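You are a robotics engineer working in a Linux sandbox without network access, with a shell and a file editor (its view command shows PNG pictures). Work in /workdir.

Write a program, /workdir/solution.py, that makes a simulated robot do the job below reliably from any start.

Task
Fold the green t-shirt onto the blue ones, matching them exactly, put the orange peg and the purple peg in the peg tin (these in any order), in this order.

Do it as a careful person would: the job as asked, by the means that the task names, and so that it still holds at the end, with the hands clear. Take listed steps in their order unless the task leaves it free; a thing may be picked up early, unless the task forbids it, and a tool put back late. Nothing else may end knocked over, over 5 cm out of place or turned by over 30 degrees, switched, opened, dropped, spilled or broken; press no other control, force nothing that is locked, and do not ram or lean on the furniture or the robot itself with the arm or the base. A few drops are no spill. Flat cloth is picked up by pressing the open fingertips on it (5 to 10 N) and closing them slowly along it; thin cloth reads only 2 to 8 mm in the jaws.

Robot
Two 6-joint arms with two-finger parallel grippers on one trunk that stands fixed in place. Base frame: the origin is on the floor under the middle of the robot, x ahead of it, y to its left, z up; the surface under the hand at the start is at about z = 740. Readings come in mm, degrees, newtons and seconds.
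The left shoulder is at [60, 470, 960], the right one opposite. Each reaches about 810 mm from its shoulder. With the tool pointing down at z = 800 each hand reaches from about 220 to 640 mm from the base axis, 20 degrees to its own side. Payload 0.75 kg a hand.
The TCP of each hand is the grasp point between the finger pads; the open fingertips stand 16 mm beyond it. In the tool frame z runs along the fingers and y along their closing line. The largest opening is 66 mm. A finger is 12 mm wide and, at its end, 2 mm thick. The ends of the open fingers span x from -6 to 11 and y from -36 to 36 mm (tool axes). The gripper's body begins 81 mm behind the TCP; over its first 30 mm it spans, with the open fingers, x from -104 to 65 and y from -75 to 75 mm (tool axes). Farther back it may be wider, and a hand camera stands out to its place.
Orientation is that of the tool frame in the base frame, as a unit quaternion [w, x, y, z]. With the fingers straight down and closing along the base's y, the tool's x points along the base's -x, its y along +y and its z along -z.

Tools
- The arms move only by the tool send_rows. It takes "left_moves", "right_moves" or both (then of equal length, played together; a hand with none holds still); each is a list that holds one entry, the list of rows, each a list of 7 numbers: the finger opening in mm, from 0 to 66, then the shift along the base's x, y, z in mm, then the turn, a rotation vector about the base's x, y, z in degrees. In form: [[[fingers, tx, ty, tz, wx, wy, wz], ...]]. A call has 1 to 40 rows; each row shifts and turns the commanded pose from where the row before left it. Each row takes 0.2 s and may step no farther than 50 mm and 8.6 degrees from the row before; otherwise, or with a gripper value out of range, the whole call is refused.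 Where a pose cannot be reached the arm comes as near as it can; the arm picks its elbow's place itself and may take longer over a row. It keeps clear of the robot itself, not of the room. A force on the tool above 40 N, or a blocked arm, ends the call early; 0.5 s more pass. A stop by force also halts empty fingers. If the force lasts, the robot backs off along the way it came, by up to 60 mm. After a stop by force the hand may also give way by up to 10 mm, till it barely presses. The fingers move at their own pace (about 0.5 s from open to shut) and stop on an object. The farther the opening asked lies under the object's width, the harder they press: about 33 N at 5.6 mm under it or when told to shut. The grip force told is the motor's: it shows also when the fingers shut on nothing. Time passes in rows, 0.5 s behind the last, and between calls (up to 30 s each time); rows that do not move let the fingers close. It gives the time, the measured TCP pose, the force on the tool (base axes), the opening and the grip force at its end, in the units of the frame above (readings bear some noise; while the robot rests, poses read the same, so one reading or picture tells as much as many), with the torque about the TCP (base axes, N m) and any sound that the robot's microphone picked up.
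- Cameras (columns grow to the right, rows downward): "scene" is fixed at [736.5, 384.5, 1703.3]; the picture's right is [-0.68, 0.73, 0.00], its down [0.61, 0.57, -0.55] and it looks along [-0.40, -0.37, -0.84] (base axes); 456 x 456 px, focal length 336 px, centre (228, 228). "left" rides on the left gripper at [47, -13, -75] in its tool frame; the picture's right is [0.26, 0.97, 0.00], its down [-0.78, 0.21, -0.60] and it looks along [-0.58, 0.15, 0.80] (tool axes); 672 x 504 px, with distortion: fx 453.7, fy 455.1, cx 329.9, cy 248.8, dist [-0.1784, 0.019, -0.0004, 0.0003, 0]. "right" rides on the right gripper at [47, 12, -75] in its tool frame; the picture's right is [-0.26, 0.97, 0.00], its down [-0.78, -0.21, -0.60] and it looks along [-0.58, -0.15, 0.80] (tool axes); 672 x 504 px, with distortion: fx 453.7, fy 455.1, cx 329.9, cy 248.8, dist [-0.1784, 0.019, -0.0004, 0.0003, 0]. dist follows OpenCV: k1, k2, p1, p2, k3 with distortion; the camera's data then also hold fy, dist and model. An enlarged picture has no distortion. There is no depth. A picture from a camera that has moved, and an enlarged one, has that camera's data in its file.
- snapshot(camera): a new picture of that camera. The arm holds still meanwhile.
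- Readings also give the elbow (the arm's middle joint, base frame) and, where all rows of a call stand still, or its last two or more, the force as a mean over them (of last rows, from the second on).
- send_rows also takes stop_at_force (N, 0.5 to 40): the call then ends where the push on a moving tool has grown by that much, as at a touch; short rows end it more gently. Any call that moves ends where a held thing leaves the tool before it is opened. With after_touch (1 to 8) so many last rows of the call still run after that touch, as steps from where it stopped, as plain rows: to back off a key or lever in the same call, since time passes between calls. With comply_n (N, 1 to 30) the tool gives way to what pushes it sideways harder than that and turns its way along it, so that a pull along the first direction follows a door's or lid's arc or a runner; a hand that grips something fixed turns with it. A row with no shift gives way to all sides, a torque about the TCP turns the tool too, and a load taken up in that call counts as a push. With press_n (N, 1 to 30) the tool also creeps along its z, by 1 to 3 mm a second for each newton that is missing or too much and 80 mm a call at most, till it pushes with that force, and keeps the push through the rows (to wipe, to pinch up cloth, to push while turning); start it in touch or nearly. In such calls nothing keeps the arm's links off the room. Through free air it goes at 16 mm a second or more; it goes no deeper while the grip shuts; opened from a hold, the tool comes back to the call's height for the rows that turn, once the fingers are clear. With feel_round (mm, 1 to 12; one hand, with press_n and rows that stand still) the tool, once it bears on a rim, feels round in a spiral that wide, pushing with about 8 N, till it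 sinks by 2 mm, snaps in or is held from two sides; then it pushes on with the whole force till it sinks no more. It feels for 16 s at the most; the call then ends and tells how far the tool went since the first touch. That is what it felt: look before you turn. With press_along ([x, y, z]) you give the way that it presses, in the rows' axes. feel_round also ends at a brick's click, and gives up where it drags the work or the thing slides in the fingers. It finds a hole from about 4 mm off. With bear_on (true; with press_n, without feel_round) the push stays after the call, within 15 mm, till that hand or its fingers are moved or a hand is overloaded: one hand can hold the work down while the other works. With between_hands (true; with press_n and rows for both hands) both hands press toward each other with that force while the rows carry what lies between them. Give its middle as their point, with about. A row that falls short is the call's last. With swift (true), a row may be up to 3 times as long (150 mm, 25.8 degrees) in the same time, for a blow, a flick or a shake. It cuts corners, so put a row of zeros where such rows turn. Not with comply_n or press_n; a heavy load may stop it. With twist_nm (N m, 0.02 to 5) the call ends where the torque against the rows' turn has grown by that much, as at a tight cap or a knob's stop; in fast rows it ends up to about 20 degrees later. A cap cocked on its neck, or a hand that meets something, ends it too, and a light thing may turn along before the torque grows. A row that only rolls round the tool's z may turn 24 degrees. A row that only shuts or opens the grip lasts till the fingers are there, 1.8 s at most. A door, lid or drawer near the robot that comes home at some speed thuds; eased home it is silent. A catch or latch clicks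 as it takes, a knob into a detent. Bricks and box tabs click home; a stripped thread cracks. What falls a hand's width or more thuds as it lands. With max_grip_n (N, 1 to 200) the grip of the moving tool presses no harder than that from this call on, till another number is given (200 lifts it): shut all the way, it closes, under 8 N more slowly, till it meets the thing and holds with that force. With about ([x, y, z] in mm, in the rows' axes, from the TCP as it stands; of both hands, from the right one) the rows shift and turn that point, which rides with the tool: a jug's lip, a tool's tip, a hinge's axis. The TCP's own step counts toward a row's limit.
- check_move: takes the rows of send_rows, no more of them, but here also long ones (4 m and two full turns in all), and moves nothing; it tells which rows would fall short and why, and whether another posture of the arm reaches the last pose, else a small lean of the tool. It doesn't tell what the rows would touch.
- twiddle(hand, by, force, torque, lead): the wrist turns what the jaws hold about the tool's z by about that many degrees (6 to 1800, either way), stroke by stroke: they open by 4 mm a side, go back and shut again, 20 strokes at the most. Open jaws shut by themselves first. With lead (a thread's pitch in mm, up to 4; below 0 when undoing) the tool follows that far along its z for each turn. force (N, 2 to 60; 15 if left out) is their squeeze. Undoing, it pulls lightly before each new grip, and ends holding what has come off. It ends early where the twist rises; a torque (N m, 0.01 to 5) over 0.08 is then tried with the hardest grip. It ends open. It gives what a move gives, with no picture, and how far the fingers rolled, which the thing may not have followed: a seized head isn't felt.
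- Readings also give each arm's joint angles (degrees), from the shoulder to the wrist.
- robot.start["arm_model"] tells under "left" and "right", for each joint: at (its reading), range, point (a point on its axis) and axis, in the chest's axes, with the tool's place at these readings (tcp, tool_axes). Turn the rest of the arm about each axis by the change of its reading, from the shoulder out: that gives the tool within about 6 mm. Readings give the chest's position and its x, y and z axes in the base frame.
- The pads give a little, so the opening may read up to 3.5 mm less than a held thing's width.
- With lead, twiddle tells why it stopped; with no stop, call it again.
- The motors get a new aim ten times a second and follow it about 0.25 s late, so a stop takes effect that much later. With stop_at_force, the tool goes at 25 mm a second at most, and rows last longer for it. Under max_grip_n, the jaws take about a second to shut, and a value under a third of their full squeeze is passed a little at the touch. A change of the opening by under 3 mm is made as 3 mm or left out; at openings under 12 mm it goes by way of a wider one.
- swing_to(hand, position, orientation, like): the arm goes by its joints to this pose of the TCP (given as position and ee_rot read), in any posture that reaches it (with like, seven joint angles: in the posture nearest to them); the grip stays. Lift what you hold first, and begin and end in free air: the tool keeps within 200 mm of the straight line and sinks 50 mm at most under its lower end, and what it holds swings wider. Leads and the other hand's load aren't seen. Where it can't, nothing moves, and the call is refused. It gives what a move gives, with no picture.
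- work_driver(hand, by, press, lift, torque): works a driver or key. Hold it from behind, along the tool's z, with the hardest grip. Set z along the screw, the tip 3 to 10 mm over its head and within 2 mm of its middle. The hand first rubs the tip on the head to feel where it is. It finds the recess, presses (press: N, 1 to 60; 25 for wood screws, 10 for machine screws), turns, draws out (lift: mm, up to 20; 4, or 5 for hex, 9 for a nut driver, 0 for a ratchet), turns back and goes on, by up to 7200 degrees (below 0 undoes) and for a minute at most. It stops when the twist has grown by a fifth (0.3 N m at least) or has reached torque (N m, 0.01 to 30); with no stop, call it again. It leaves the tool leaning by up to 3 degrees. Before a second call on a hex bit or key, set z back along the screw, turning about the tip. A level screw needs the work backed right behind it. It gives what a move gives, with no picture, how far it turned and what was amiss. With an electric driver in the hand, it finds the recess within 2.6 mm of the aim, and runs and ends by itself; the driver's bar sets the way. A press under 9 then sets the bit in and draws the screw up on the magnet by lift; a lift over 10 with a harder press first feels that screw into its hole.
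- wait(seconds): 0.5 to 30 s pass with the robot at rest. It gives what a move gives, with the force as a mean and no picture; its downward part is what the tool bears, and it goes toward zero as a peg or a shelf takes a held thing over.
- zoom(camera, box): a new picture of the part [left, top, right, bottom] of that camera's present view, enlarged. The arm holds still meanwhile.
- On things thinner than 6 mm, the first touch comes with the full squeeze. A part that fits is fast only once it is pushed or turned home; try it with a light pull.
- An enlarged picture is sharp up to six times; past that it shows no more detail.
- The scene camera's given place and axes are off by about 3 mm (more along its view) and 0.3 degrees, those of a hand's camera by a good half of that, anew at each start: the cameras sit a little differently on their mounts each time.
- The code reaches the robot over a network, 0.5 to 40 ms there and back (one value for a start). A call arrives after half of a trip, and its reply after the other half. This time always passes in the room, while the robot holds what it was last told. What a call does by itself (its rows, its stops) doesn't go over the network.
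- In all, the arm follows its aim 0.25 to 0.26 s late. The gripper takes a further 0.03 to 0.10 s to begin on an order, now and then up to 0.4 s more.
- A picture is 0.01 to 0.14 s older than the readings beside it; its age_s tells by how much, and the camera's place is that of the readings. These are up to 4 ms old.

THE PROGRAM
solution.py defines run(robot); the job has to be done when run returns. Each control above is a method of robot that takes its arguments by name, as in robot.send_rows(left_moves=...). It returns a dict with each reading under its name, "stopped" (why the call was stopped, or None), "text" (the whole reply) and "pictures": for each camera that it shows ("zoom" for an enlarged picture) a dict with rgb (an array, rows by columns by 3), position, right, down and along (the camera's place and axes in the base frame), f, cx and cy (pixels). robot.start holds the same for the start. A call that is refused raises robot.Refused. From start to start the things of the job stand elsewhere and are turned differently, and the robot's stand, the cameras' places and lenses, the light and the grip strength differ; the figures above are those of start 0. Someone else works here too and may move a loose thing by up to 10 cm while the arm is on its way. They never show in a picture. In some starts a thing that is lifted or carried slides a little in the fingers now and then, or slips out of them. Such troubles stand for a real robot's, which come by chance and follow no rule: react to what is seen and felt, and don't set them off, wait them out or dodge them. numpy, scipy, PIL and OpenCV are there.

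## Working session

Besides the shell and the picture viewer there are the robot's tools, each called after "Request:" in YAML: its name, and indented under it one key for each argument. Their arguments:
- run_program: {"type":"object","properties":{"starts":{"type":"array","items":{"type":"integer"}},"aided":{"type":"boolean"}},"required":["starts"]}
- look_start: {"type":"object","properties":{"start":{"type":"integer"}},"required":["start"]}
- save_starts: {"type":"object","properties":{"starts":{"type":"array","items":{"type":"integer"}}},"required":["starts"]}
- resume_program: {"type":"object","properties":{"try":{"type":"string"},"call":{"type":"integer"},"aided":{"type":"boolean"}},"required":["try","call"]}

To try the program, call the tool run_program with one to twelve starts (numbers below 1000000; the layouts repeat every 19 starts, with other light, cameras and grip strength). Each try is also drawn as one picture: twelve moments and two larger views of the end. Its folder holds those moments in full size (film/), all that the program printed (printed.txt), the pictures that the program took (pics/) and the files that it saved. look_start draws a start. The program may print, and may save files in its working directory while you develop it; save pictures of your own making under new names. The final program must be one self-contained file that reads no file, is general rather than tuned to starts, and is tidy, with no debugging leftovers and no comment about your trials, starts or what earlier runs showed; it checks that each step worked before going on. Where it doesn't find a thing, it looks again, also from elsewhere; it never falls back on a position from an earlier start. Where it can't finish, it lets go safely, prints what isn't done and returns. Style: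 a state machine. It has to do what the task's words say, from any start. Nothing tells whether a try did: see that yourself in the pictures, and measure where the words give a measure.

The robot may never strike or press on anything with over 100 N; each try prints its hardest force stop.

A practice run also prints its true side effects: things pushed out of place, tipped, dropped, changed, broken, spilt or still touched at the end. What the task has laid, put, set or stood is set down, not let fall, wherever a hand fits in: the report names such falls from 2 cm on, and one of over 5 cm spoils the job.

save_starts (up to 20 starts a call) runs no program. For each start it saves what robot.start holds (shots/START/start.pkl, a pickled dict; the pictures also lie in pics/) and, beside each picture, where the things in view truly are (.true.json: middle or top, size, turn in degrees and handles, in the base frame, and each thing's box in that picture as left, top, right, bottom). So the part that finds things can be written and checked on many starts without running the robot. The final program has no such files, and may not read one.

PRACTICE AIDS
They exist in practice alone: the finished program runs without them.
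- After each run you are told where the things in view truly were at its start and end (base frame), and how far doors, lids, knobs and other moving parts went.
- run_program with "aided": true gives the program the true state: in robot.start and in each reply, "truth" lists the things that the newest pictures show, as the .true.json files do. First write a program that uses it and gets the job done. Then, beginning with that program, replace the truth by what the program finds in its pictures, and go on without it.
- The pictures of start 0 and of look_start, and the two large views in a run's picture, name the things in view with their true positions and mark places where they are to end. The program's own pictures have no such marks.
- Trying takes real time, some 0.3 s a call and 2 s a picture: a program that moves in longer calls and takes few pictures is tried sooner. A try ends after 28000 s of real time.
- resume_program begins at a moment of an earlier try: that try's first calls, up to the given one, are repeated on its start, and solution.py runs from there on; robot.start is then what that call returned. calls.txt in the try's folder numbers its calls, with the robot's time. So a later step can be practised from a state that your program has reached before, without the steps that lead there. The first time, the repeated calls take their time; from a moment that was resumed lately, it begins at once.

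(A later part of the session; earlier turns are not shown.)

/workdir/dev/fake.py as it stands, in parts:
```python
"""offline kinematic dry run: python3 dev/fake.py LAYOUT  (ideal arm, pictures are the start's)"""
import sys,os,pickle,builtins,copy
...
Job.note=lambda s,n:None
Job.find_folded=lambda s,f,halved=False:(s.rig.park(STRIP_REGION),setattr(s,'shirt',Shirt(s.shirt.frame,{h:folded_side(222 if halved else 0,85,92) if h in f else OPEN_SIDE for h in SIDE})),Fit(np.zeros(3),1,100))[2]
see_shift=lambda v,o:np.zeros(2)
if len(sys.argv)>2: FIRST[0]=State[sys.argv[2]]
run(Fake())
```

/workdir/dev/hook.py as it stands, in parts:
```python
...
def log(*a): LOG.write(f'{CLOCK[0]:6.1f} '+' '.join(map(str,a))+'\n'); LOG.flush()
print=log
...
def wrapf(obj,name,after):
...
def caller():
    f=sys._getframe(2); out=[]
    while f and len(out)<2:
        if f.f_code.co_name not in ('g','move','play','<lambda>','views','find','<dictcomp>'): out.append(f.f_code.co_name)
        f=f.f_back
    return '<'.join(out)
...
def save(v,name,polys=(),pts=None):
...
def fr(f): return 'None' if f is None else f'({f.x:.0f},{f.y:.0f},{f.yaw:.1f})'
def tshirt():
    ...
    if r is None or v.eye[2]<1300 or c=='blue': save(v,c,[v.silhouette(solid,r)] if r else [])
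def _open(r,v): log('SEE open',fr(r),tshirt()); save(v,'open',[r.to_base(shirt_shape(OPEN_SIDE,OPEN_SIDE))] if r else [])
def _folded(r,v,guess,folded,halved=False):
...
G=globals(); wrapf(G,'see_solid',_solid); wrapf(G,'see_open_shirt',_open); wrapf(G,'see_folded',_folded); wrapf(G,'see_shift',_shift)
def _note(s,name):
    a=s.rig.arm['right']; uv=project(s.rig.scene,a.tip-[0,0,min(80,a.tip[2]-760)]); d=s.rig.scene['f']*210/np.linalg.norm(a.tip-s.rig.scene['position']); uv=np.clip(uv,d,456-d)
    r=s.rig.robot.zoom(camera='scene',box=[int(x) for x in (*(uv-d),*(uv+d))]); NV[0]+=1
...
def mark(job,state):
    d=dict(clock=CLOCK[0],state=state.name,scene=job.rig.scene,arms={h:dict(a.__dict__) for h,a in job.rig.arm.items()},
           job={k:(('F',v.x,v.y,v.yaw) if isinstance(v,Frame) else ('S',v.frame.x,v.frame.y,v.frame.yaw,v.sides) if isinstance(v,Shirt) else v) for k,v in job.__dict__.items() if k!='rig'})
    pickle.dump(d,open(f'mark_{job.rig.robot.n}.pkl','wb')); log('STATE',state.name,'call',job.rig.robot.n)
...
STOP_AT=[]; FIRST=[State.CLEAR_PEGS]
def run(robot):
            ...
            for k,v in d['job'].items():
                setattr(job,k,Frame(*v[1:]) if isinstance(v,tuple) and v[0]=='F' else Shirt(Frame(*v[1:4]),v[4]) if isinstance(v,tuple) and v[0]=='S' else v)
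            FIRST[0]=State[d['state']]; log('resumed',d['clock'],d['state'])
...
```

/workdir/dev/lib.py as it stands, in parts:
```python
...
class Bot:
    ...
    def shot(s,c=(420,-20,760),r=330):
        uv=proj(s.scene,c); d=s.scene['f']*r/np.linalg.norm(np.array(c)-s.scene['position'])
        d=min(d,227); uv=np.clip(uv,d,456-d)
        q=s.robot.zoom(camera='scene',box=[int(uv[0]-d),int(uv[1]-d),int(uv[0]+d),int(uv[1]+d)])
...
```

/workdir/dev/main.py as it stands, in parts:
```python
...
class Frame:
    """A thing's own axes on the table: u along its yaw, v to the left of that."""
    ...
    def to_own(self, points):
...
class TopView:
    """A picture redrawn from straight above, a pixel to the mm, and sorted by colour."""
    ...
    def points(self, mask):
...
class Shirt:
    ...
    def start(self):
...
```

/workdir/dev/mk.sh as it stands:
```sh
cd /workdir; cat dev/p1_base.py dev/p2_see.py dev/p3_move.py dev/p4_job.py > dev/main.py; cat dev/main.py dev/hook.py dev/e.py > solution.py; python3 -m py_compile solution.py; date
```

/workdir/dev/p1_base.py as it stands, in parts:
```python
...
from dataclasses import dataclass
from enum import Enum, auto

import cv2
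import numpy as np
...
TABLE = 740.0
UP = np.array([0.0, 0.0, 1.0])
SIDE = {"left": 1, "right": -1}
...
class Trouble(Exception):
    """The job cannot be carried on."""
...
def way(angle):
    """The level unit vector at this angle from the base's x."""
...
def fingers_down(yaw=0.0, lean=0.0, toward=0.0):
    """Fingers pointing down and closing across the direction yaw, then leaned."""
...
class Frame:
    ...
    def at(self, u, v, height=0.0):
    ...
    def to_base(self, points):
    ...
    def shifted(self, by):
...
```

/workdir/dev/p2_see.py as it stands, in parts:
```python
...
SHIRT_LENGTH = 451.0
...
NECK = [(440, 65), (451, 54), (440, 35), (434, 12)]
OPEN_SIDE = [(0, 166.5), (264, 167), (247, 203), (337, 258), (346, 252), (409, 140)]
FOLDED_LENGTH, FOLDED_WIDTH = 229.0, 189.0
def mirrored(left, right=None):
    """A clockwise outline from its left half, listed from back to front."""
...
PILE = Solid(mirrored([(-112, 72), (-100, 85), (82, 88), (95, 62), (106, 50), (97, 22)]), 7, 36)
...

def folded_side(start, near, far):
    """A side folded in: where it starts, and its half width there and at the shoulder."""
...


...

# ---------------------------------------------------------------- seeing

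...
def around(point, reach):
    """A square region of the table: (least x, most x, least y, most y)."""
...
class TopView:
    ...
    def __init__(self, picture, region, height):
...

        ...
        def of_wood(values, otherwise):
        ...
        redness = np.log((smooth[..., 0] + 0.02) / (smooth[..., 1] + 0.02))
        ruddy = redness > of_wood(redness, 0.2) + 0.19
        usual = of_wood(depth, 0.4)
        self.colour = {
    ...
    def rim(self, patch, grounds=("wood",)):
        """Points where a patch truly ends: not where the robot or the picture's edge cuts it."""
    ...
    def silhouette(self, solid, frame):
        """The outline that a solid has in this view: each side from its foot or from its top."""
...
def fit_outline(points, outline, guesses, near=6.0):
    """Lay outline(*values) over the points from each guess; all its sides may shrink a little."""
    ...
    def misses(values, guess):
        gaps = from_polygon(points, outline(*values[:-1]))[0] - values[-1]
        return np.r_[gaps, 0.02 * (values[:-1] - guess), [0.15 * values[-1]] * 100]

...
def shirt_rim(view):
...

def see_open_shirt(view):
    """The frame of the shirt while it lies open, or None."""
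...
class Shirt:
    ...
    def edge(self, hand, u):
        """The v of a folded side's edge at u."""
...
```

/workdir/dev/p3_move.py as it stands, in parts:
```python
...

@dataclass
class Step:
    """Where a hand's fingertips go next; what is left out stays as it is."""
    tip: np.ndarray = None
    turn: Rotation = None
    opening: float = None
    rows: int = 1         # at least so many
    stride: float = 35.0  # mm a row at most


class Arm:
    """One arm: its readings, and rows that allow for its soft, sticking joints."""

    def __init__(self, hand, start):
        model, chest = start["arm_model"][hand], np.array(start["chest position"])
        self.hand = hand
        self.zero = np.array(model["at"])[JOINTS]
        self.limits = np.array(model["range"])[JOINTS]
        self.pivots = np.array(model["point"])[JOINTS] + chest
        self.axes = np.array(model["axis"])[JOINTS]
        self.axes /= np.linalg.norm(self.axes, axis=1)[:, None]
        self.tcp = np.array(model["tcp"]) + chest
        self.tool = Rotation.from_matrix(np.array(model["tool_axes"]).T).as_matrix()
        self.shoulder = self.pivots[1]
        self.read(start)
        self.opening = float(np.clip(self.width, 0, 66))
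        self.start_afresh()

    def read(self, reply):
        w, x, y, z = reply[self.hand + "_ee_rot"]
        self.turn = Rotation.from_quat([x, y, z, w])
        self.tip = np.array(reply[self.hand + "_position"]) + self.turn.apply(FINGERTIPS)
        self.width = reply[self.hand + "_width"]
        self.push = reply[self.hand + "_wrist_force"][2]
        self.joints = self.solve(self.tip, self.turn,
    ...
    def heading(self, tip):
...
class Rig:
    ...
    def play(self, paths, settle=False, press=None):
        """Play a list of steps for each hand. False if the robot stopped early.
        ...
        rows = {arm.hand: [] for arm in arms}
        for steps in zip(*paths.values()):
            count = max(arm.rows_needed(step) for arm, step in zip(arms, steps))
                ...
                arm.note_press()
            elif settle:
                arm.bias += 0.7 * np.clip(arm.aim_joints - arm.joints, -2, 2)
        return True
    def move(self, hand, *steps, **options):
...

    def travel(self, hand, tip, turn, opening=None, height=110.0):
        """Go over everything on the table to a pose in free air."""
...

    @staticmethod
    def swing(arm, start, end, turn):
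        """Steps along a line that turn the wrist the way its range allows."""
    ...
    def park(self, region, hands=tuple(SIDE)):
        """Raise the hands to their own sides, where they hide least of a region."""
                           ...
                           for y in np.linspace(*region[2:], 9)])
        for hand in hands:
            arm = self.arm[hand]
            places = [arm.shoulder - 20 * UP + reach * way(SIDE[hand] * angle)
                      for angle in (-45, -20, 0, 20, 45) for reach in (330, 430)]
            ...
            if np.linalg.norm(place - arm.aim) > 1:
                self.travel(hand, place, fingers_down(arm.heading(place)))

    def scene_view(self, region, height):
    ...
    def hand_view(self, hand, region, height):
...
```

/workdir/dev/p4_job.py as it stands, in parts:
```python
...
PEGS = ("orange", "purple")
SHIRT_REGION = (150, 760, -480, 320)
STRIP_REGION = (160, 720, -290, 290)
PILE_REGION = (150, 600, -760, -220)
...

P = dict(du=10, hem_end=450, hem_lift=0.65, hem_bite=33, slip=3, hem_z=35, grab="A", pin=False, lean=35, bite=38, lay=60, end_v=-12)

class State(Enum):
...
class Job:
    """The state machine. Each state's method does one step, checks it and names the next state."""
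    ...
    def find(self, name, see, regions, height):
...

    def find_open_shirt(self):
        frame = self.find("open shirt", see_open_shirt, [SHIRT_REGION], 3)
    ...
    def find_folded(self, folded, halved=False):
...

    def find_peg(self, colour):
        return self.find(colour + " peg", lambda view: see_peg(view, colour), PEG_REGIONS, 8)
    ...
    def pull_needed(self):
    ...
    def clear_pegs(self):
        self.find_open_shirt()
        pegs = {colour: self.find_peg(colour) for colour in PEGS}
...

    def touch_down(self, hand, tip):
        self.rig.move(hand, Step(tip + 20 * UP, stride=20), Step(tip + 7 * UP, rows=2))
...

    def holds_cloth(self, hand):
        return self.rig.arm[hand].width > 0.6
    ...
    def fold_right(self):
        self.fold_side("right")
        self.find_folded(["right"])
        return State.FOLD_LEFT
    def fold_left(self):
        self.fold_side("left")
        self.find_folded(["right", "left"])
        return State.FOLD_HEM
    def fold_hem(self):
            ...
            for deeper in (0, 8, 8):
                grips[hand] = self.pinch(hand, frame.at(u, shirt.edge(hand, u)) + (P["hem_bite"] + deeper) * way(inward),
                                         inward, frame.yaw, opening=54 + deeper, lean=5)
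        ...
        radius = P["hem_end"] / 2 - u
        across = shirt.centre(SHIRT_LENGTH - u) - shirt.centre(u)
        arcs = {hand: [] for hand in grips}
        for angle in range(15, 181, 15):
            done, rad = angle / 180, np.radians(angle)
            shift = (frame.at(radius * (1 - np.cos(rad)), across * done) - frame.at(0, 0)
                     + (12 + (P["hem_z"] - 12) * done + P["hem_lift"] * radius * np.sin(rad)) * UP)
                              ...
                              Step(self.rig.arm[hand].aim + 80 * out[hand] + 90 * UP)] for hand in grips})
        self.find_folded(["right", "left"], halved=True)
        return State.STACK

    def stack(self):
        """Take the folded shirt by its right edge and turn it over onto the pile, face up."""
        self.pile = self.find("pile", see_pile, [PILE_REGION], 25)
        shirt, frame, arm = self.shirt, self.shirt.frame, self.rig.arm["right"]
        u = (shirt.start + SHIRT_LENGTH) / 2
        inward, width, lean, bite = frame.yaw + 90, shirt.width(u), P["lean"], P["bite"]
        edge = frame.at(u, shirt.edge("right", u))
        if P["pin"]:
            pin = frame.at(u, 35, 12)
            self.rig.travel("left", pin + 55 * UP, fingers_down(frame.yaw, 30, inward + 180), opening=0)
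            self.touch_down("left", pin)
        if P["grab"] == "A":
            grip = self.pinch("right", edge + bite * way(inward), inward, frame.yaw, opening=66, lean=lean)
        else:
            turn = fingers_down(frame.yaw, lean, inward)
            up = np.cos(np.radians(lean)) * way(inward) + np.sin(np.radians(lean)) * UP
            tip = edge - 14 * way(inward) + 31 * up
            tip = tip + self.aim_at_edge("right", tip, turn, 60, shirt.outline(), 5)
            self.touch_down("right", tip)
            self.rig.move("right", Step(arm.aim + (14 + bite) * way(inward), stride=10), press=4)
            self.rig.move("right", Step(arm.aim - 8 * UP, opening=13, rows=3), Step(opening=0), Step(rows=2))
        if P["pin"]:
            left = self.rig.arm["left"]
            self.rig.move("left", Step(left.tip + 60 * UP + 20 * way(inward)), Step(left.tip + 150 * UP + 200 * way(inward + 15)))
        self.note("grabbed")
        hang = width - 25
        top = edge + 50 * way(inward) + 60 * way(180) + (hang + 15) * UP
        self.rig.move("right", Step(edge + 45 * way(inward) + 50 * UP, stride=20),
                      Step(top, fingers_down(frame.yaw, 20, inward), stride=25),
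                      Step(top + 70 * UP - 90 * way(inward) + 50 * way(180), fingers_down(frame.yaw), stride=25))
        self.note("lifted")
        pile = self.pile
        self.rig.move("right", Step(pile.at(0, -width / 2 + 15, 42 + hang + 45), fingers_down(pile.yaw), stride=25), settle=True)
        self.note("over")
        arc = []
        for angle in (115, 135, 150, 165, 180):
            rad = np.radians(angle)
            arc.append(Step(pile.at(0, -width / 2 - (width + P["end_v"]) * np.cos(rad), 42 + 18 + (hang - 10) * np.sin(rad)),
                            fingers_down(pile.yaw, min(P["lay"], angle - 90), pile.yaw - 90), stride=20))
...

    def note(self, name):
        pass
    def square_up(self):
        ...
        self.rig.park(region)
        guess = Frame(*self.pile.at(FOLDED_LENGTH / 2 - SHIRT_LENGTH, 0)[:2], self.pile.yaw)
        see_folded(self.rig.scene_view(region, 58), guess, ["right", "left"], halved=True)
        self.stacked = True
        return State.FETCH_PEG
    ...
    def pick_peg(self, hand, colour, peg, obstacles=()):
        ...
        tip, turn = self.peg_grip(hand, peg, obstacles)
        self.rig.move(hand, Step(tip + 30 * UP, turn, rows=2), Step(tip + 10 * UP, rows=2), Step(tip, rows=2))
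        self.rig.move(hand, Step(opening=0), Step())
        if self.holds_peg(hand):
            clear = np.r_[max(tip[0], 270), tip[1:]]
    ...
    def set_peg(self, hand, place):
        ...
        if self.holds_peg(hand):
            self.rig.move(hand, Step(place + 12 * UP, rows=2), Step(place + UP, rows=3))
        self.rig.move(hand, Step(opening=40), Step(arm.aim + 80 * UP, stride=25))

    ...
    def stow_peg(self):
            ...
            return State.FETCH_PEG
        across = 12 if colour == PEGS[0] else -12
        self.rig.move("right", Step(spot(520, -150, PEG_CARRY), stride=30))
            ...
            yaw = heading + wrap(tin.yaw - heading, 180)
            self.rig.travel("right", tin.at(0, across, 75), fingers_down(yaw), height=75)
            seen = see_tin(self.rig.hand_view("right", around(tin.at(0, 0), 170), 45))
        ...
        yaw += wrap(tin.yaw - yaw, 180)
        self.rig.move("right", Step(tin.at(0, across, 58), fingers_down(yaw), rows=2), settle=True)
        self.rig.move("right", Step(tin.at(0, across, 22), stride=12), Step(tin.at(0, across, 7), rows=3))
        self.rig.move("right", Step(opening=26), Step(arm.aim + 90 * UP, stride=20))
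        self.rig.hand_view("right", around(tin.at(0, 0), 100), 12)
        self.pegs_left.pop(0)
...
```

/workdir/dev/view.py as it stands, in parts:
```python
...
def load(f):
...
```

```bash
cd /workdir && cat > /tmp/o.py <<'E'
import sys,glob,json,pickle,re
exec(open('/workdir/dev/vv.py').read())
pics=[]
for k in range(19):
    p=pickle.load(open(f'/workdir/shots/{k}/start.pkl','rb'))['pictures']['scene']
    T=json.load(open(f'/workdir/shots/{k}/pics/000_scene.true.json'))['things']; o=[o for o in T if o['name']=='orange peg'][0]
    pics.append((k,p,Frame(*o['centre'][:2],o['yaw'])))
for k in (7,26,45,64):
    f=f'/workdir/runs/016_start{k}/pics/006_zoom'
    try: p=json.load(open(f+'.json'))
    except: f=f'/workdir/runs/016_start{k}/pics/000_scene'; p=json.load(open(f+'.json'))
    p={a:np.array(b) for a,b in p.items()}; p['rgb']=cv2.imread(f+'.png')[...,::-1].copy(); pics.append((k,p,Frame(250,306,1)))
pickle.dump([(k,p,(f.x,f.y,f.yaw)) for k,p,f in pics],open('/tmp/opics.pkl','wb'))
for k,p,f in pics:
    v=TopView(p,(150,700,-160,580),8); s=cv2.GaussianBlur(np.float32(v.rgb)/255,(0,0),1.)
    red=np.log((s[...,0]+.02)/(s[...,1]+.02)); V=s[...,0]; hsv=cv2.cvtColor(s,cv2.COLOR_RGB2HSV)
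    P=v.points(np.ones(V.shape,bool)); own=np.abs(f.to_own(P)); near=((own[:,0]<60)&(own[:,1]<25)).reshape(V.shape)
    w=(v.colour['wood']|v.colour['orange'])&~near
    pg=near&v.colour['orange']; pg&=red>np.percentile(red[pg],30)
    V0=np.median(V[w]); out=[]
    for lo,hi in ((.9,1.2),(.7,.9),(.55,.7),(.4,.55),(.2,.4)):
        m=w&(V>lo*V0)&(V<hi*V0); out.append('%.2f/%.2f'%(np.median(red[m]),np.percentile(red[m],98)) if m.sum()>50 else '    -    ')
    print(f'{k:2d} V0={V0:.2f}',*out,'| peg red %.2f %.2f V/V0 %.2f'%(np.percentile(red[pg],10),np.median(red[pg]),np.median(V[pg])/V0))
E
python3 /tmp/o.py
```

```text
 0 V0=0.82 0.12/0.19 0.22/0.29 0.29/0.34 0.30/0.33 0.27/0.32 | peg red 0.52 0.60 V/V0 0.94
 1 V0=0.58 0.22/0.27 0.24/0.29 0.22/0.26 0.22/0.29 0.23/0.36 | peg red 0.64 0.77 V/V0 1.08
 2 V0=0.84 0.10/0.17 0.21/0.29 0.29/0.30 0.28/0.30 0.24/0.28 | peg red 0.54 0.70 V/V0 0.93
 3 V0=0.82 0.09/0.15 0.18/0.26 0.25/0.28 0.24/0.27 0.22/0.26 | peg red 0.45 0.51 V/V0 1.00
 4 V0=0.82 0.07/0.16 0.14/0.29 0.29/0.32 0.25/0.32 0.14/0.31 | peg red 0.39 0.52 V/V0 0.86
 5 V0=0.81 0.17/0.22 0.24/0.30 0.17/0.30 0.18/0.27 0.19/0.28 | peg red 0.61 0.70 V/V0 0.99
 6 V0=0.93 0.06/0.13 0.10/0.25 0.25/0.28 0.21/0.27 0.13/0.26 | peg red 0.38 0.49 V/V0 0.96
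 7 V0=0.85 0.11/0.20 0.27/0.35 0.35/0.38 0.34/0.38 0.30/0.37 | peg red 0.38 0.58 V/V0 0.81
 8 V0=0.84 0.10/0.16 0.21/0.29 0.30/0.32 0.30/0.32 0.27/0.31 | peg red 0.44 0.61 V/V0 0.89
 9 V0=0.95 0.12/0.19 0.17/0.32 0.22/0.34 0.31/0.35 0.25/0.48 | peg red 0.56 0.85 V/V0 0.79
10 V0=0.73 0.09/0.15 0.14/0.24 0.24/0.27 0.22/0.26 0.14/0.20 | peg red 0.45 0.58 V/V0 0.88
11 V0=0.73 0.22/0.29 0.28/0.31 0.26/0.29 0.24/0.28 0.22/0.26 | peg red 0.71 0.78 V/V0 1.07
12 V0=0.91 0.11/0.17 0.21/0.27 0.26/0.29 0.26/0.29 0.23/0.27 | peg red 0.44 0.60 V/V0 0.78
13 V0=0.80 0.11/0.16 0.18/0.24 0.24/0.25 0.24/0.26 0.18/0.26 | peg red 0.53 0.59 V/V0 1.00
14 V0=0.67 0.18/0.24 0.24/0.27 0.15/0.25 0.19/0.29 0.19/0.32 | peg red 0.51 0.64 V/V0 0.90
15 V0=0.92 0.09/0.17 0.21/0.29 0.31/0.33 0.33/0.34 0.30/0.34 | peg red 0.47 0.75 V/V0 0.80
16 V0=0.83 0.09/0.17 0.17/0.23 0.19/0.23 0.19/0.23 0.18/0.25 | peg red 0.50 0.63 V/V0 0.96
17 V0=0.90 0.10/0.17 0.19/0.26 0.24/0.28 0.19/0.27 0.16/0.31 | peg red 0.44 0.57 V/V0 0.89
18 V0=0.87 0.21/0.27 0.30/0.36 0.35/0.37 0.34/0.37 0.33/0.36 | peg red 0.56 0.68 V/V0 0.94
 7 V0=0.86 0.13/0.21 0.28/0.36 0.35/0.38 0.34/0.38 0.31/0.36 | peg red 0.38 0.58 V/V0 0.81
26 V0=0.75 0.15/0.23 0.23/0.27 0.23/0.39 0.22/0.55 0.21/0.31 | peg red 0.67 0.81 V/V0 0.57
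45 V0=0.89 0.15/0.21 0.24/0.29 0.28/0.30 0.28/0.31 0.26/0.30 | peg red 0.58 0.74 V/V0 0.78
64 V0=0.89 0.08/0.16 0.23/0.32 0.31/0.35 0.31/0.34 0.28/0.32 | peg red 0.38 0.64 V/V0 0.81
```

```bash
cd /workdir && python3 - <<'E'
p='dev/p2_see.py'; s=open(p).read()
s=s.replace("""        ruddy = redness > of_wood(redness, 0.2) + 0.19
""","""        shade = np.clip((0.92 - light / of_wood(light, 0.8)) / 0.22, 0, 1)
        ruddy = redness > of_wood(redness, 0.2) + 0.19 + 0.12 * shade
""")
a=s.index("def folded_side("); b=s.index("# ---------------------------------------------------------------- seeing")
s=s[:a]+'''def folded_side(near, far):
    """A side folded in, by its half width at the hem and at the shoulder."""
    return [(0, near), (440 - (far - 65) * 0.42, far)]


def open_shape():
    """The shirt's outline in its own frame: u from the hem to the collar."""
    return mirrored(OPEN_SIDE + NECK)


def one_side_shape(near, far):
    return mirrored(OPEN_SIDE + NECK, folded_side(near, far) + NECK)


def strip_shape(near, far):
    return mirrored(folded_side(near, far) + NECK)


def packet_shape(length, half_width):
    """The fully folded shirt: u from its fold to the collar."""
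    return mirrored([(0, half_width), (length, half_width)])


'''+s[b:]
s=s.replace("""        return np.r_[gaps, 0.02 * (values[:-1] - guess), [0.15 * values[-1]] * 100]""","""        return np.r_[gaps, 0.03 * (values[:-1] - guess), [0.15 * values[-1]] * 100]""")
a=s.index("def see_open_shirt(")
s=s[:a]+'''@dataclass
class Shirt:
    """The shirt as it lies: its frame, its shape there, and how much of its rim fits that."""
    frame: Frame
    shape: np.ndarray
    share: float

    def outline(self):
        return self.frame.to_base(self.shape)

    def half_width(self, u):
        return float(np.interp(u, *self.shape[:2].T))


def see_shirt(view, shape, sizes):
    """The shirt with this shape and about these sizes, or None if too little of it shows."""
    points = shirt_rim(view)
    if len(points) < 60:
        return None
    usual = shape(*sizes)
    centre = (usual.min(0) + usual.max(0)) / 2
    middle = (points.min(0) + points.max(0)) / 2
    guesses = [(*(middle - Frame(0, 0, yaw).to_base(centre)), yaw, *sizes) for yaw in (-15, 0, 15)]
    fit = fit_outline(points, lambda *v: Frame(*v[:3]).to_base(shape(*v[3:])), guesses, near=8.0)
    return Shirt(fit.frame, shape(*fit.values[3:]), fit.share) if fit.hold > 40 else None


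def see_shift(view, rim, outline):
    """How far rim points in a close view lie from where their outline was thought to be."""
    fit = fit_outline(rim, lambda x, y: outline + (x, y), [(0.0, 0.0)])
    return np.r_[fit.values, 0] if fit.share > 0.5 and np.linalg.norm(fit.values) < 40 else None


'''
open(p,'w').write(s)

p='dev/p3_move.py'; s=open(p).read()
s=s.replace("for steps in zip(*paths.values()):","for steps in zip_longest(*paths.values(), fillvalue=Step()):")
a=s.index("    def travel("); b=s.index("    @staticmethod")
s=s[:a]+'''    def route(self, hand, tip, turn, opening=None, height=110.0):
        """Steps that go over everything on the table to a pose in free air."""
        arm = self.arm[hand]
        level = max(TABLE + height, min(arm.aim[2], tip[2]))
        steps = []
        if np.linalg.norm((tip - arm.aim)[:2]) > 60:
            if arm.aim[2] < level - 5:
                steps.append(Step(np.r_[arm.aim[:2], level]))
            over = np.r_[tip[:2], max(level, tip[2])]
            steps += self.swing(arm, steps[0].tip if steps else arm.aim, over, turn)
        return steps + [Step(tip, turn, opening, rows=2, stride=25)]

    def follow(self, routes):
        if routes and not self.play(routes, settle=True):
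            raise Trouble("an arm was stopped on its way")

    def travel(self, hand, *pose, **options):
        self.follow({hand: self.route(hand, *pose, **options)})

'''+s[b:]
s=s.replace("""        for hand in hands:
            arm = self.arm[hand]
            places""","""        routes = {}
        for hand in hands:
            arm = self.arm[hand]
            places""")
s=s.replace("""                self.travel(hand, place, fingers_down(arm.heading(place)))
""","""                routes[hand] = self.route(hand, place, fingers_down(arm.heading(place)))
        self.follow(routes)
""")
s=s.replace("""            elif settle:
""","""            elif settle and np.abs(arm.aim_joints - arm.joints).max() < 4:
""")
open(p,'w').write(s)
p='dev/p1_base.py'; s=open(p).read()
s=s.replace("from enum import Enum, auto\n","from enum import Enum, auto\nfrom itertools import zip_longest\n")
open(p,'w').write(s)

p='dev/p4_job.py'; s=open(p).read()
s=s.replace("""P = dict(du=10, hem_end=450, hem_lift=0.65, hem_bite=33, slip=3, hem_z=35, grab="A", pin=False, lean=35, bite=38, lay=60, end_v=-12)""",
"""PILE_HEIGHT = 42.0

P = dict(du=10, hem_end=432, hem_lift=0.65, hem_bite=33, slip=3, hem_z=35, lean=10, bite=40, lay=28, bulge=12, drag=15, end_z=18)""")
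a=s.index("    def find_open_shirt("); b=s.index("    def find_peg(")
s=s[:a]+'''    def find_shirt(self, shape, sizes=(), height=3):
        self.shirt = self.find("shirt", lambda view: see_shirt(view, shape, sizes),
                               [STRIP_REGION if sizes else SHIRT_REGION], height)

'''+s[b:]
s=s.replace("self.find_open_shirt()","self.find_shirt(open_shape)")
s=s.replace('self.find_folded(["right"])','self.find_shirt(one_side_shape, [FOLDED_WIDTH / 2] * 2, 5)')
s=s.replace('self.find_folded(["right", "left"])','self.find_shirt(strip_shape, [FOLDED_WIDTH / 2] * 2, 9)')
s=s.replace('''        self.find_folded(["right", "left"], halved=True)
''','''        self.find_shirt(packet_shape, [FOLDED_LENGTH, FOLDED_WIDTH / 2], 18)
        self.length = self.shirt.frame.to_own(frame.at(SHIRT_LENGTH, 0))[0]
''')
a=s.index("    def touch_down("); b=s.index("    def holds_cloth(")
s=s[:a]+'''    def touch_down(self, hand, tip, force=6):
        self.rig.move(hand, Step(tip + 20 * UP, stride=20), Step(tip + 7 * UP, rows=2))
        self.rig.move(hand, Step(rows=5), press=force)

    def hover(self, hand, tip, turn, opening, height):
        """Hold the fingertips a little over tip, and return the view from there."""
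        self.rig.travel(hand, tip + 65 * UP, turn, opening)
        self.rig.move(hand, Step(tip + 40 * UP, rows=2), settle=True)
        return self.rig.hand_view(hand, around(tip, 115 if height > 15 else 65), height)

    def pinch(self, hand, grip, inward, yaw, opening, lean=0.0, thickness=0.0):
        """Pin the cloth at grip with one finger and sweep its edge up with the other.

        Returns where the grip was made, or None if the jaws came up empty.
        """
        arm, turn = self.rig.arm[hand], fingers_down(yaw, lean, inward)
        back = -np.cos(np.radians(lean)) * way(inward) + np.sin(np.radians(lean)) * UP
        view = self.hover(hand, grip + back * opening / 2 + thickness / 2 * UP, turn, opening,
                          5 + thickness / 3)
        shift = see_shift(view, shirt_rim(view), self.shirt.outline())
        grip = grip if shift is None else grip + shift
        self.touch_down(hand, grip + back * opening / 2)
        shut = arm.aim - back * opening / 2
        self.rig.move(hand, Step(shut + back * 6.5, opening=13, rows=3), Step(shut, opening=0),
                      Step(rows=2), press=None if lean > 15 else 6)
        if self.holds_cloth(hand):
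            return grip
        self.rig.move(hand, Step(opening=25), Step(grip + 50 * UP))
        return None

'''+s[b:]
s=s.replace("frame.at(u, shirt.edge(hand, u)) +","frame.at(u, SIDE[hand] * shirt.half_width(u)) +")
s=s.replace("        across = shirt.centre(SHIRT_LENGTH - u) - shirt.centre(u)\n","")
s=s.replace("frame.at(radius * (1 - np.cos(rad)), across * done)","frame.at(radius * (1 - np.cos(rad)), 0)")
a=s.index("    def stack("); b=s.index("    def note(")
s=s[:a]+'''    def stack(self):
        """Take the folded shirt by its fold, turn it round as it hangs and lay it on the pile."""
        self.pile = pile = self.find("pile", see_pile, [PILE_REGION], 25)
        corner = pile.at(-FOLDED_LENGTH / 2 + 45, FOLDED_WIDTH / 2 + 10, PILE_HEIGHT)
        view = self.hover("right", corner, fingers_down(pile.yaw - 90), 66, 25)
        patches = view.patches("blue", 1500)
        shift = see_shift(view, view.rim(patches[0]), view.silhouette(PILE, pile)) if patches else None
        if shift is not None:
            pile = pile.shifted(shift)
        frame, arm, bite = self.shirt.frame, self.rig.arm["right"], P["bite"]
        grip = self.pinch("right", frame.at(bite, 0), frame.yaw, frame.yaw + 90, opening=66,
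                          lean=P["lean"], thickness=40)
        if grip is None:
            raise Trouble("missed")
        self.note("grabbed")
        hang = self.length - bite + 5
        clear = PILE_HEIGHT + hang + 30
        self.rig.move("right", Step(grip + 60 * UP + 10 * way(frame.yaw), stride=20),
                      Step(grip + 150 * UP, fingers_down(frame.yaw + 90), stride=25),
                      Step(grip + clear * UP - 80 * way(arm.heading(grip)), stride=25))
        self.note("lifted")
        start, end = self.length / 2 - 3 + P["drag"], -self.length / 2 - 3 + bite
        self.rig.travel("right", pile.at(start + 10, 0, clear), fingers_down(pile.yaw - 90))
        self.note("over")
        steps = []
        for done in np.linspace(0, 1, 7):
            bulge = P["bulge"] * np.sin(np.pi * done)
            steps.append(Step(pile.at(start + done * (end + P["drag"] - start) - bulge, 0,
                                      PILE_HEIGHT + hang + done * (P["end_z"] - hang) + bulge),
                              fingers_down(pile.yaw - 90, P["lay"] * done, pile.yaw), stride=18))
        self.rig.move("right", *steps, Step(pile.at(end, 0, PILE_HEIGHT + P["end_z"]), rows=2))
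        self.note("laid")
        back = arm.aim_turn.apply([0, 0, -1])
        self.rig.move("right", Step(opening=22), Step(), Step(arm.aim + 50 * back, stride=15),
                      Step(arm.aim + 110 * UP))
        return State.SQUARE_UP

'''+s[b:]
a=s.index("        guess = Frame(*self.pile.at("); b=s.index("        self.stacked = True")
s=s[:a]+"        see_shirt(self.rig.scene_view(region, 58), packet_shape, [FOLDED_LENGTH, FOLDED_WIDTH / 2])\n"+s[b:]
s=s.replace("""        self.rig.move(hand, Step(tip + 30 * UP, turn, rows=2), Step(tip + 10 * UP, rows=2), Step(tip, rows=2))
        self.rig.move(hand, Step(opening=0), Step())
""","""        self.rig.move(hand, Step(tip + 30 * UP, turn, rows=2))
        self.touch_down(hand, tip, force=3)
        tip[2] = arm.tip[2] + 4
        self.rig.move(hand, Step(tip, rows=2), Step(opening=22, rows=2), Step(opening=0), Step())
""")
s=s.replace("""            self.rig.move(hand, Step(place + 12 * UP, rows=2), Step(place + UP, rows=3))
        self.rig.move(hand, Step(opening=40), Step(arm.aim + 80 * UP, stride=25))""","""            self.touch_down(hand, place + 5 * UP, force=3)
        self.let_go_of_peg(hand)

    def let_go_of_peg(self, hand):
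        arm = self.rig.arm[hand]
        level = np.r_[arm.aim[:2], arm.tip[2]]
        self.rig.move(hand, Step(level), Step(opening=22), Step(level + 25 * UP, rows=2),
                      Step(level + 85 * UP, stride=30))""")
s=s.replace("across = 12 if colour == PEGS[0] else -12","across = 11 if colour == PEGS[0] else -11")
s=s.replace("""            self.rig.travel("right", tin.at(0, across, 75), fingers_down(yaw), height=75)""","""            self.rig.travel("right", tin.at(0, across, 80) - 62 * way(yaw), fingers_down(yaw), height=80)""")
s=s.replace("""        self.rig.move("right", Step(tin.at(0, across, 58), fingers_down(yaw), rows=2), settle=True)
        self.rig.move("right", Step(tin.at(0, across, 22), stride=12), Step(tin.at(0, across, 7), rows=3))
        self.rig.move("right", Step(opening=26), Step(arm.aim + 90 * UP, stride=20))
""","""        self.rig.move("right", Step(tin.at(0, across, 78), fingers_down(yaw), rows=2),
                      Step(tin.at(0, across, 62), rows=2), settle=True)
        self.touch_down("right", tin.at(0, across, 8), force=3)
        self.let_go_of_peg("right")
""")
open(p,'w').write(s)

p='dev/hook.py'; s=open(p).read()
a=s.index("def _open("); b=s.index("def _note(")
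s=s[:a]+'''def _shirt(r,v,shape,sizes):
    name='end' if v.z>780 else shape.__name__[:-6]
    if r is None: log('SEE',name,None); save(v,name); return
    log('SEE',name,fr(r.frame),r.shape[:2].ravel() if sizes else '',f'share {r.share:.2f}',tshirt())
    polys=[r.outline()]
    if name=='end' and JOB[0].pile:
        p=JOB[0].pile; polys=[p.to_base(np.array([(114.5,94.5),(114.5,-94.5),(-114.5,-94.5),(-114.5,94.5)]))]
        q=p.to_own(shirt_rim(v)); log('   END centre on pile',p.to_own(r.frame.at(r.shape[1,0]/2,0)),f'yaw {r.frame.yaw-p.yaw:.1f}','extent',q.min(0),q.max(0),'L',int(getattr(JOB[0],'length',0)))
    save(v,name,polys)
def _shift(r,v,rim,outline): log('SEE shift',r); save(v,'shift',[outline+(r[:2] if r is not None else 0)],rim)
G=globals(); wrapf(G,'see_solid',_solid); wrapf(G,'see_shirt',_shirt); wrapf(G,'see_shift',_shift)
'''+s[b:]
s=s.replace("uv=np.clip(uv,d,456-d)","d=min(d,227); uv=np.clip(uv,d,456-d)")
s=s.replace("('S',v.frame.x,v.frame.y,v.frame.yaw,v.sides)","('S',v.frame.x,v.frame.y,v.frame.yaw,v.shape)").replace("Shirt(Frame(*v[1:4]),v[4])","Shirt(Frame(*v[1:4]),v[4],1)")
s=s.replace("'<dictcomp>')","'<dictcomp>','follow')")
open(p,'w').write(s)
p='dev/fake.py'; s=open(p).read()
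a=s.index("Job.find_folded="); b=s.index("if len(sys.argv)>2")
s=s[:a]+'''_fs=Job.find_shirt
def fs(s,shape,sizes=(),height=3):
    if not sizes: _fs(s,shape); s.shirt.frame=Frame(s.shirt.frame.x,s.shirt.frame.y,s.shirt.frame.yaw) if not s.pull_needed().any() else s.shirt.frame.shifted(s.pull_needed()); return
    s.rig.park(STRIP_REGION); f=s.shirt.frame; s.shirt=Shirt(f.shifted(222*way(f.yaw)) if shape is packet_shape else f,shape(*sizes),1)
Job.find_shirt=fs
see_shift=lambda v,r,o:np.zeros(3)
'''+s[b:]
open(p,'w').write(s)
E
cat > dev/e.py <<'E'
def setup():
    P.update([dict(),dict(lean=30,bite=38),dict(lean=10,bite=32,bulge=25)][VAR%3])
    STOP_AT.append('FETCH_PEG')
E
sh dev/mk.sh; for k in 0 9; do python3 dev/fake.py $k; grep -E '!!|STATE|Trouble|Error' /tmp/x_start$k/log.txt | head -24; done; sed -i 's/see_open_shirt(TopView(p,(150,750,-500,350),3))/see_shirt(TopView(p,(150,750,-500,350),3),open_shape,()).frame/' /tmp/t.py; python3 /tmp/t.py
```

```text
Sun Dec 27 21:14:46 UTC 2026
   0.0 STATE CLEAR_PEGS call 0
   4.0 STATE CENTRE_SHIRT call 5
   4.0 STATE FOLD_RIGHT call 5
  19.4 STATE FOLD_LEFT call 14
  36.4 STATE FOLD_HEM call 23
  43.9    !! right [268. -81. 750.] [ 55.  29. 119.  57.  18.   3.] e=0 er=0 dq=20 hit=False low=803
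  43.9    !! right [268. -81. 751.] [ 53.  29. 121.  78.  18. -19.] e=0 er=0 dq=22 hit=False low=795
  43.9    !! right [268. -82. 751.] [ 52.  29. 124.  96.  21. -39.] e=0 er=0 dq=19 hit=False low=787
  54.3    !! left [268.  46. 750.] [ 57.  32. 112.  47.  20.  14.] e=0 er=0 dq=17 hit=False low=803
  54.3    !! left [268.  46. 751.] [ 56.  32. 114.  67.  18.  -7.] e=0 er=0 dq=21 hit=False low=795
  54.3    !! left [268.  47. 751.] [ 55.  32. 117.  88.  20. -27.] e=0 er=0 dq=21 hit=False low=787
  54.3    !! left [268.  47. 752.] [ 54.  32. 119. 103.  23. -44.] e=0 er=0 dq=17 hit=False low=778
  74.1 STATE STACK call 40
 102.3    !! right [ 239. -430.  812.] [ 30. -23. 171. -57.  18. 172.] e=0 er=5 dq=18 hit=False low=864
 102.3    !! right [ 231. -429.  800.] [ 35. -19. 174. -80.  18. 172.] e=1 er=34 dq=24 hit=False low=850
 102.3    !! right [ 223. -428.  800.] [ 39. -21. 175. -77.  19. 172.] e=1 er=34 dq=4 hit=False low=850
 102.3    !! right [ 216. -428.  800.] [ 43. -22. 175. -73.  22. 172.] e=7 er=34 dq=5 hit=False low=849
 102.3    !! right [ 216. -428.  800.] [ 43. -22. 175. -73.  22. 172.] e=7 er=34 dq=0 hit=False low=849
 107.4    !! right [ 216. -428.  800.] [ 43. -22. 175. -73.  22. 172.] e=7 er=34 dq=0 hit=False low=849
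 107.4    !! right [ 216. -428.  800.] [ 43. -22. 175. -73.  22. 172.] e=7 er=34 dq=0 hit=False low=849
 107.4    !! right [ 210. -427.  811.] [ 46. -30. 175. -55.  27. 172.] e=5 er=18 dq=18 hit=False low=859
 107.4    !! right [ 204. -427.  822.] [ 50. -37. 175. -44.  33. 172.] e=0 er=9 dq=11 hit=False low=871
 107.4    !! right [ 198. -426.  833.] [ 54. -44. 174. -38.  41. 172.] e=0 er=5 dq=8 hit=False low=883
 107.4    !! right [ 192. -426.  844.] [ 59. -49. 173. -34.  49. 172.] e=0 er=3 dq=8 hit=False low=894
   0.0 STATE CLEAR_PEGS call 0
   3.8 STATE CENTRE_SHIRT call 5
   3.8 STATE FOLD_RIGHT call 5
  16.9    !! right [ 406. -105.  895.] [47. 33. 71.  0. 77. 23.] e=0 er=0 dq=17 hit=False low=992
  19.6 STATE FOLD_LEFT call 14
  35.2 STATE FOLD_HEM call 23
  42.7    !! right [270. -83. 750.] [ 53.  29. 118.  56.  20.  -0.] e=0 er=0 dq=18 hit=False low=803
  42.7    !! right [270. -84. 751.] [ 52.  29. 121.  75.  20. -20.] e=0 er=0 dq=20 hit=False low=795
  42.7    !! right [270. -84. 751.] [ 50.  29. 123.  91.  23. -37.] e=0 er=0 dq=17 hit=False low=787
  52.3    !! left [266.  43. 750.] [ 58.  32. 112.  46.  18.  18.] e=0 er=0 dq=17 hit=False low=803
  52.3    !! left [265.  44. 751.] [ 57.  31. 115.  69.  16.  -5.] e=0 er=0 dq=23 hit=False low=795
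  52.3    !! left [265.  44. 751.] [ 56.  32. 118.  92.  18. -29.] e=0 er=0 dq=24 hit=False low=787
  52.3    !! left [265.  45. 752.] [ 55.  32. 120. 109.  22. -47.] e=0 er=0 dq=18 hit=False low=778
  71.7 STATE STACK call 40
  99.4    !! right [ 297. -492.  812.] [ -8. -12. 163.  44.   5.  39.] e=0 er=0 dq=29 hit=False low=865
  99.4    !! right [ 289. -492.  800.] [ -9.  -9. 166. 137.   6. -55.] e=0 er=0 dq=94 hit=False low=850
 104.3    !! right [ 268. -492.  811.] [-11. -18. 169.  72.   5.   9.] e=0 er=0 dq=62 hit=False low=861
 104.3    !! right [ 262. -492.  822.] [-11. -25. 169.  33.   9.  48.] e=0 er=0 dq=39 hit=False low=872
 106.4 STATE SQUARE_UP call 54
Trouble: dev stop
 0 shirt(-0,4,-0) orange(1,1,-1) purple(-1,1,-1) pile(-2,5,-2) tin(0,5,-1) 0.6s
 1 shirt(2,8,-0) orange(5,11,-0) purple(4,8,-0) pile(1,11,0) tin(3,10,-0) 0.7s
 2 shirt(-0,2,0) orange(3,1,1) purple(1,1,0) pile(-6,1,1) tin(-0,3,-1) 0.7s
 3 shirt(-0,-1,-0) orange(1,0,0) purple(-3,-0,1) pile(-3,-1,-3) tin(-1,0,-1) 0.6s
 4 shirt(3,11,-0) orange(6,8,0) purple(3,8,1) pile(7,16,-3) tin(4,15,0) 0.7s
 5 shirt(3,2,-1) orange(1,-2,1) purple(0,-0,-0) pile(-5,1,0) tin(0,-1,1) 0.7s
 6 shirt(5,3,0) orange(6,2,1) purple(4,0,-0) pile(12,9,-2) tin(7,9,1) 0.6s
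 7 shirt(-4,-7,-1) orange(-2,-8,1) purple(-2,-9,-1) pile(-10,-10,-2) tin(-4,-9,0) 0.7s
 8 shirt(-6,2,-0) orange(-3,3,0) purple(-4,1,-0) pile(-8,1,-0) tin(-3,3,-1) 0.7s
 9 shirt(6,-9,0) orange(8,-13,-2) purple(4,-8,0) pile(8,0,-0) tin(5,-3,1) 0.6s
10 shirt(2,1,-0) orange(6,-2,-0) purple(3,-5,0) pile(-1,3,-3) tin(0,-0,-1) 0.6s
11 shirt(-6,-2,-0) orange(-4,-4,0) purple(-5,-3,-0) pile(-9,-4,-2) tin(-6,-6,-1) 0.7s
12 shirt(-1,4,-0) orange(1,3,-0) purple(0,3,-1) pile(-5,5,-2) tin(-1,4,-0) 0.6s
13 shirt(-2,-5,0) orange(-2,-4,0) purple(-2,-3,-1) pile(-1,-11,0) tin(3,-9,-0) 0.6s
14 shirt(4,7,-0) orange(6,8,-1) purple(5,6,-1) pile(-1,7,-1) tin(3,5,1) 0.6s
15 shirt(1,6,0) orange(1,5,0) purple(-1,11,1) pile(3,11,0) tin(1,7,0) 0.7s
16 shirt(3,6,-0) orange(4,7,-1) purple(5,6,-2) pile(2,8,-1) tin(3,1,-0) 0.6s
17 shirt(5,1,0) orange(5,0,1) purple(3,3,1) pile(9,1,-0) tin(6,4,0) 0.5s
18 shirt(-4,2,0) orange(-6,1,1) purple(-5,2,0) pile(-7,1,-1) tin(-1,4,-0) 0.6s
```

```bash
cd /workdir && sed -i 's/lay=28/lay=0/' dev/p4_job.py && sh dev/mk.sh && for k in 0 7 9; do python3 dev/fake.py $k; grep -A30 'STATE STACK' /tmp/x_start$k/log.txt | grep -E '!!|Trouble|Error' | head -8; done; tail -12 /tmp/x_start0/log.txt | cut -c1-150
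```

```text
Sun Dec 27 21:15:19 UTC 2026
Trouble: dev stop
Trouble: dev stop
Trouble: dev stop
 102.3   travel<stack r tip=[ 429. -446. 1006.] e=[-0. -0. -0.] Fz=0 w=3 
 107.2   stack<run r tip=[ 216. -428.  800.] e=[ 0. -0. -0.] Fz=0 w=3 
 109.3   stack<run r tip=[ 216. -428.  910.] e=[-0. -0. -0.] Fz=0 w=22.0 
 109.3 STATE SQUARE_UP call 55
 113.0   park<square_up r tip=[ 390. -470.  940.] e=[-0. -0. -0.] Fz=0 w=22.0 
 113.0 SEE end None
 113.0 Traceback (most recent call last):
  File "<string>", line 1076, in run
  File "<string>", line 650, in run
  File "<string>", line 1059, in g
Trouble: dev stop
```

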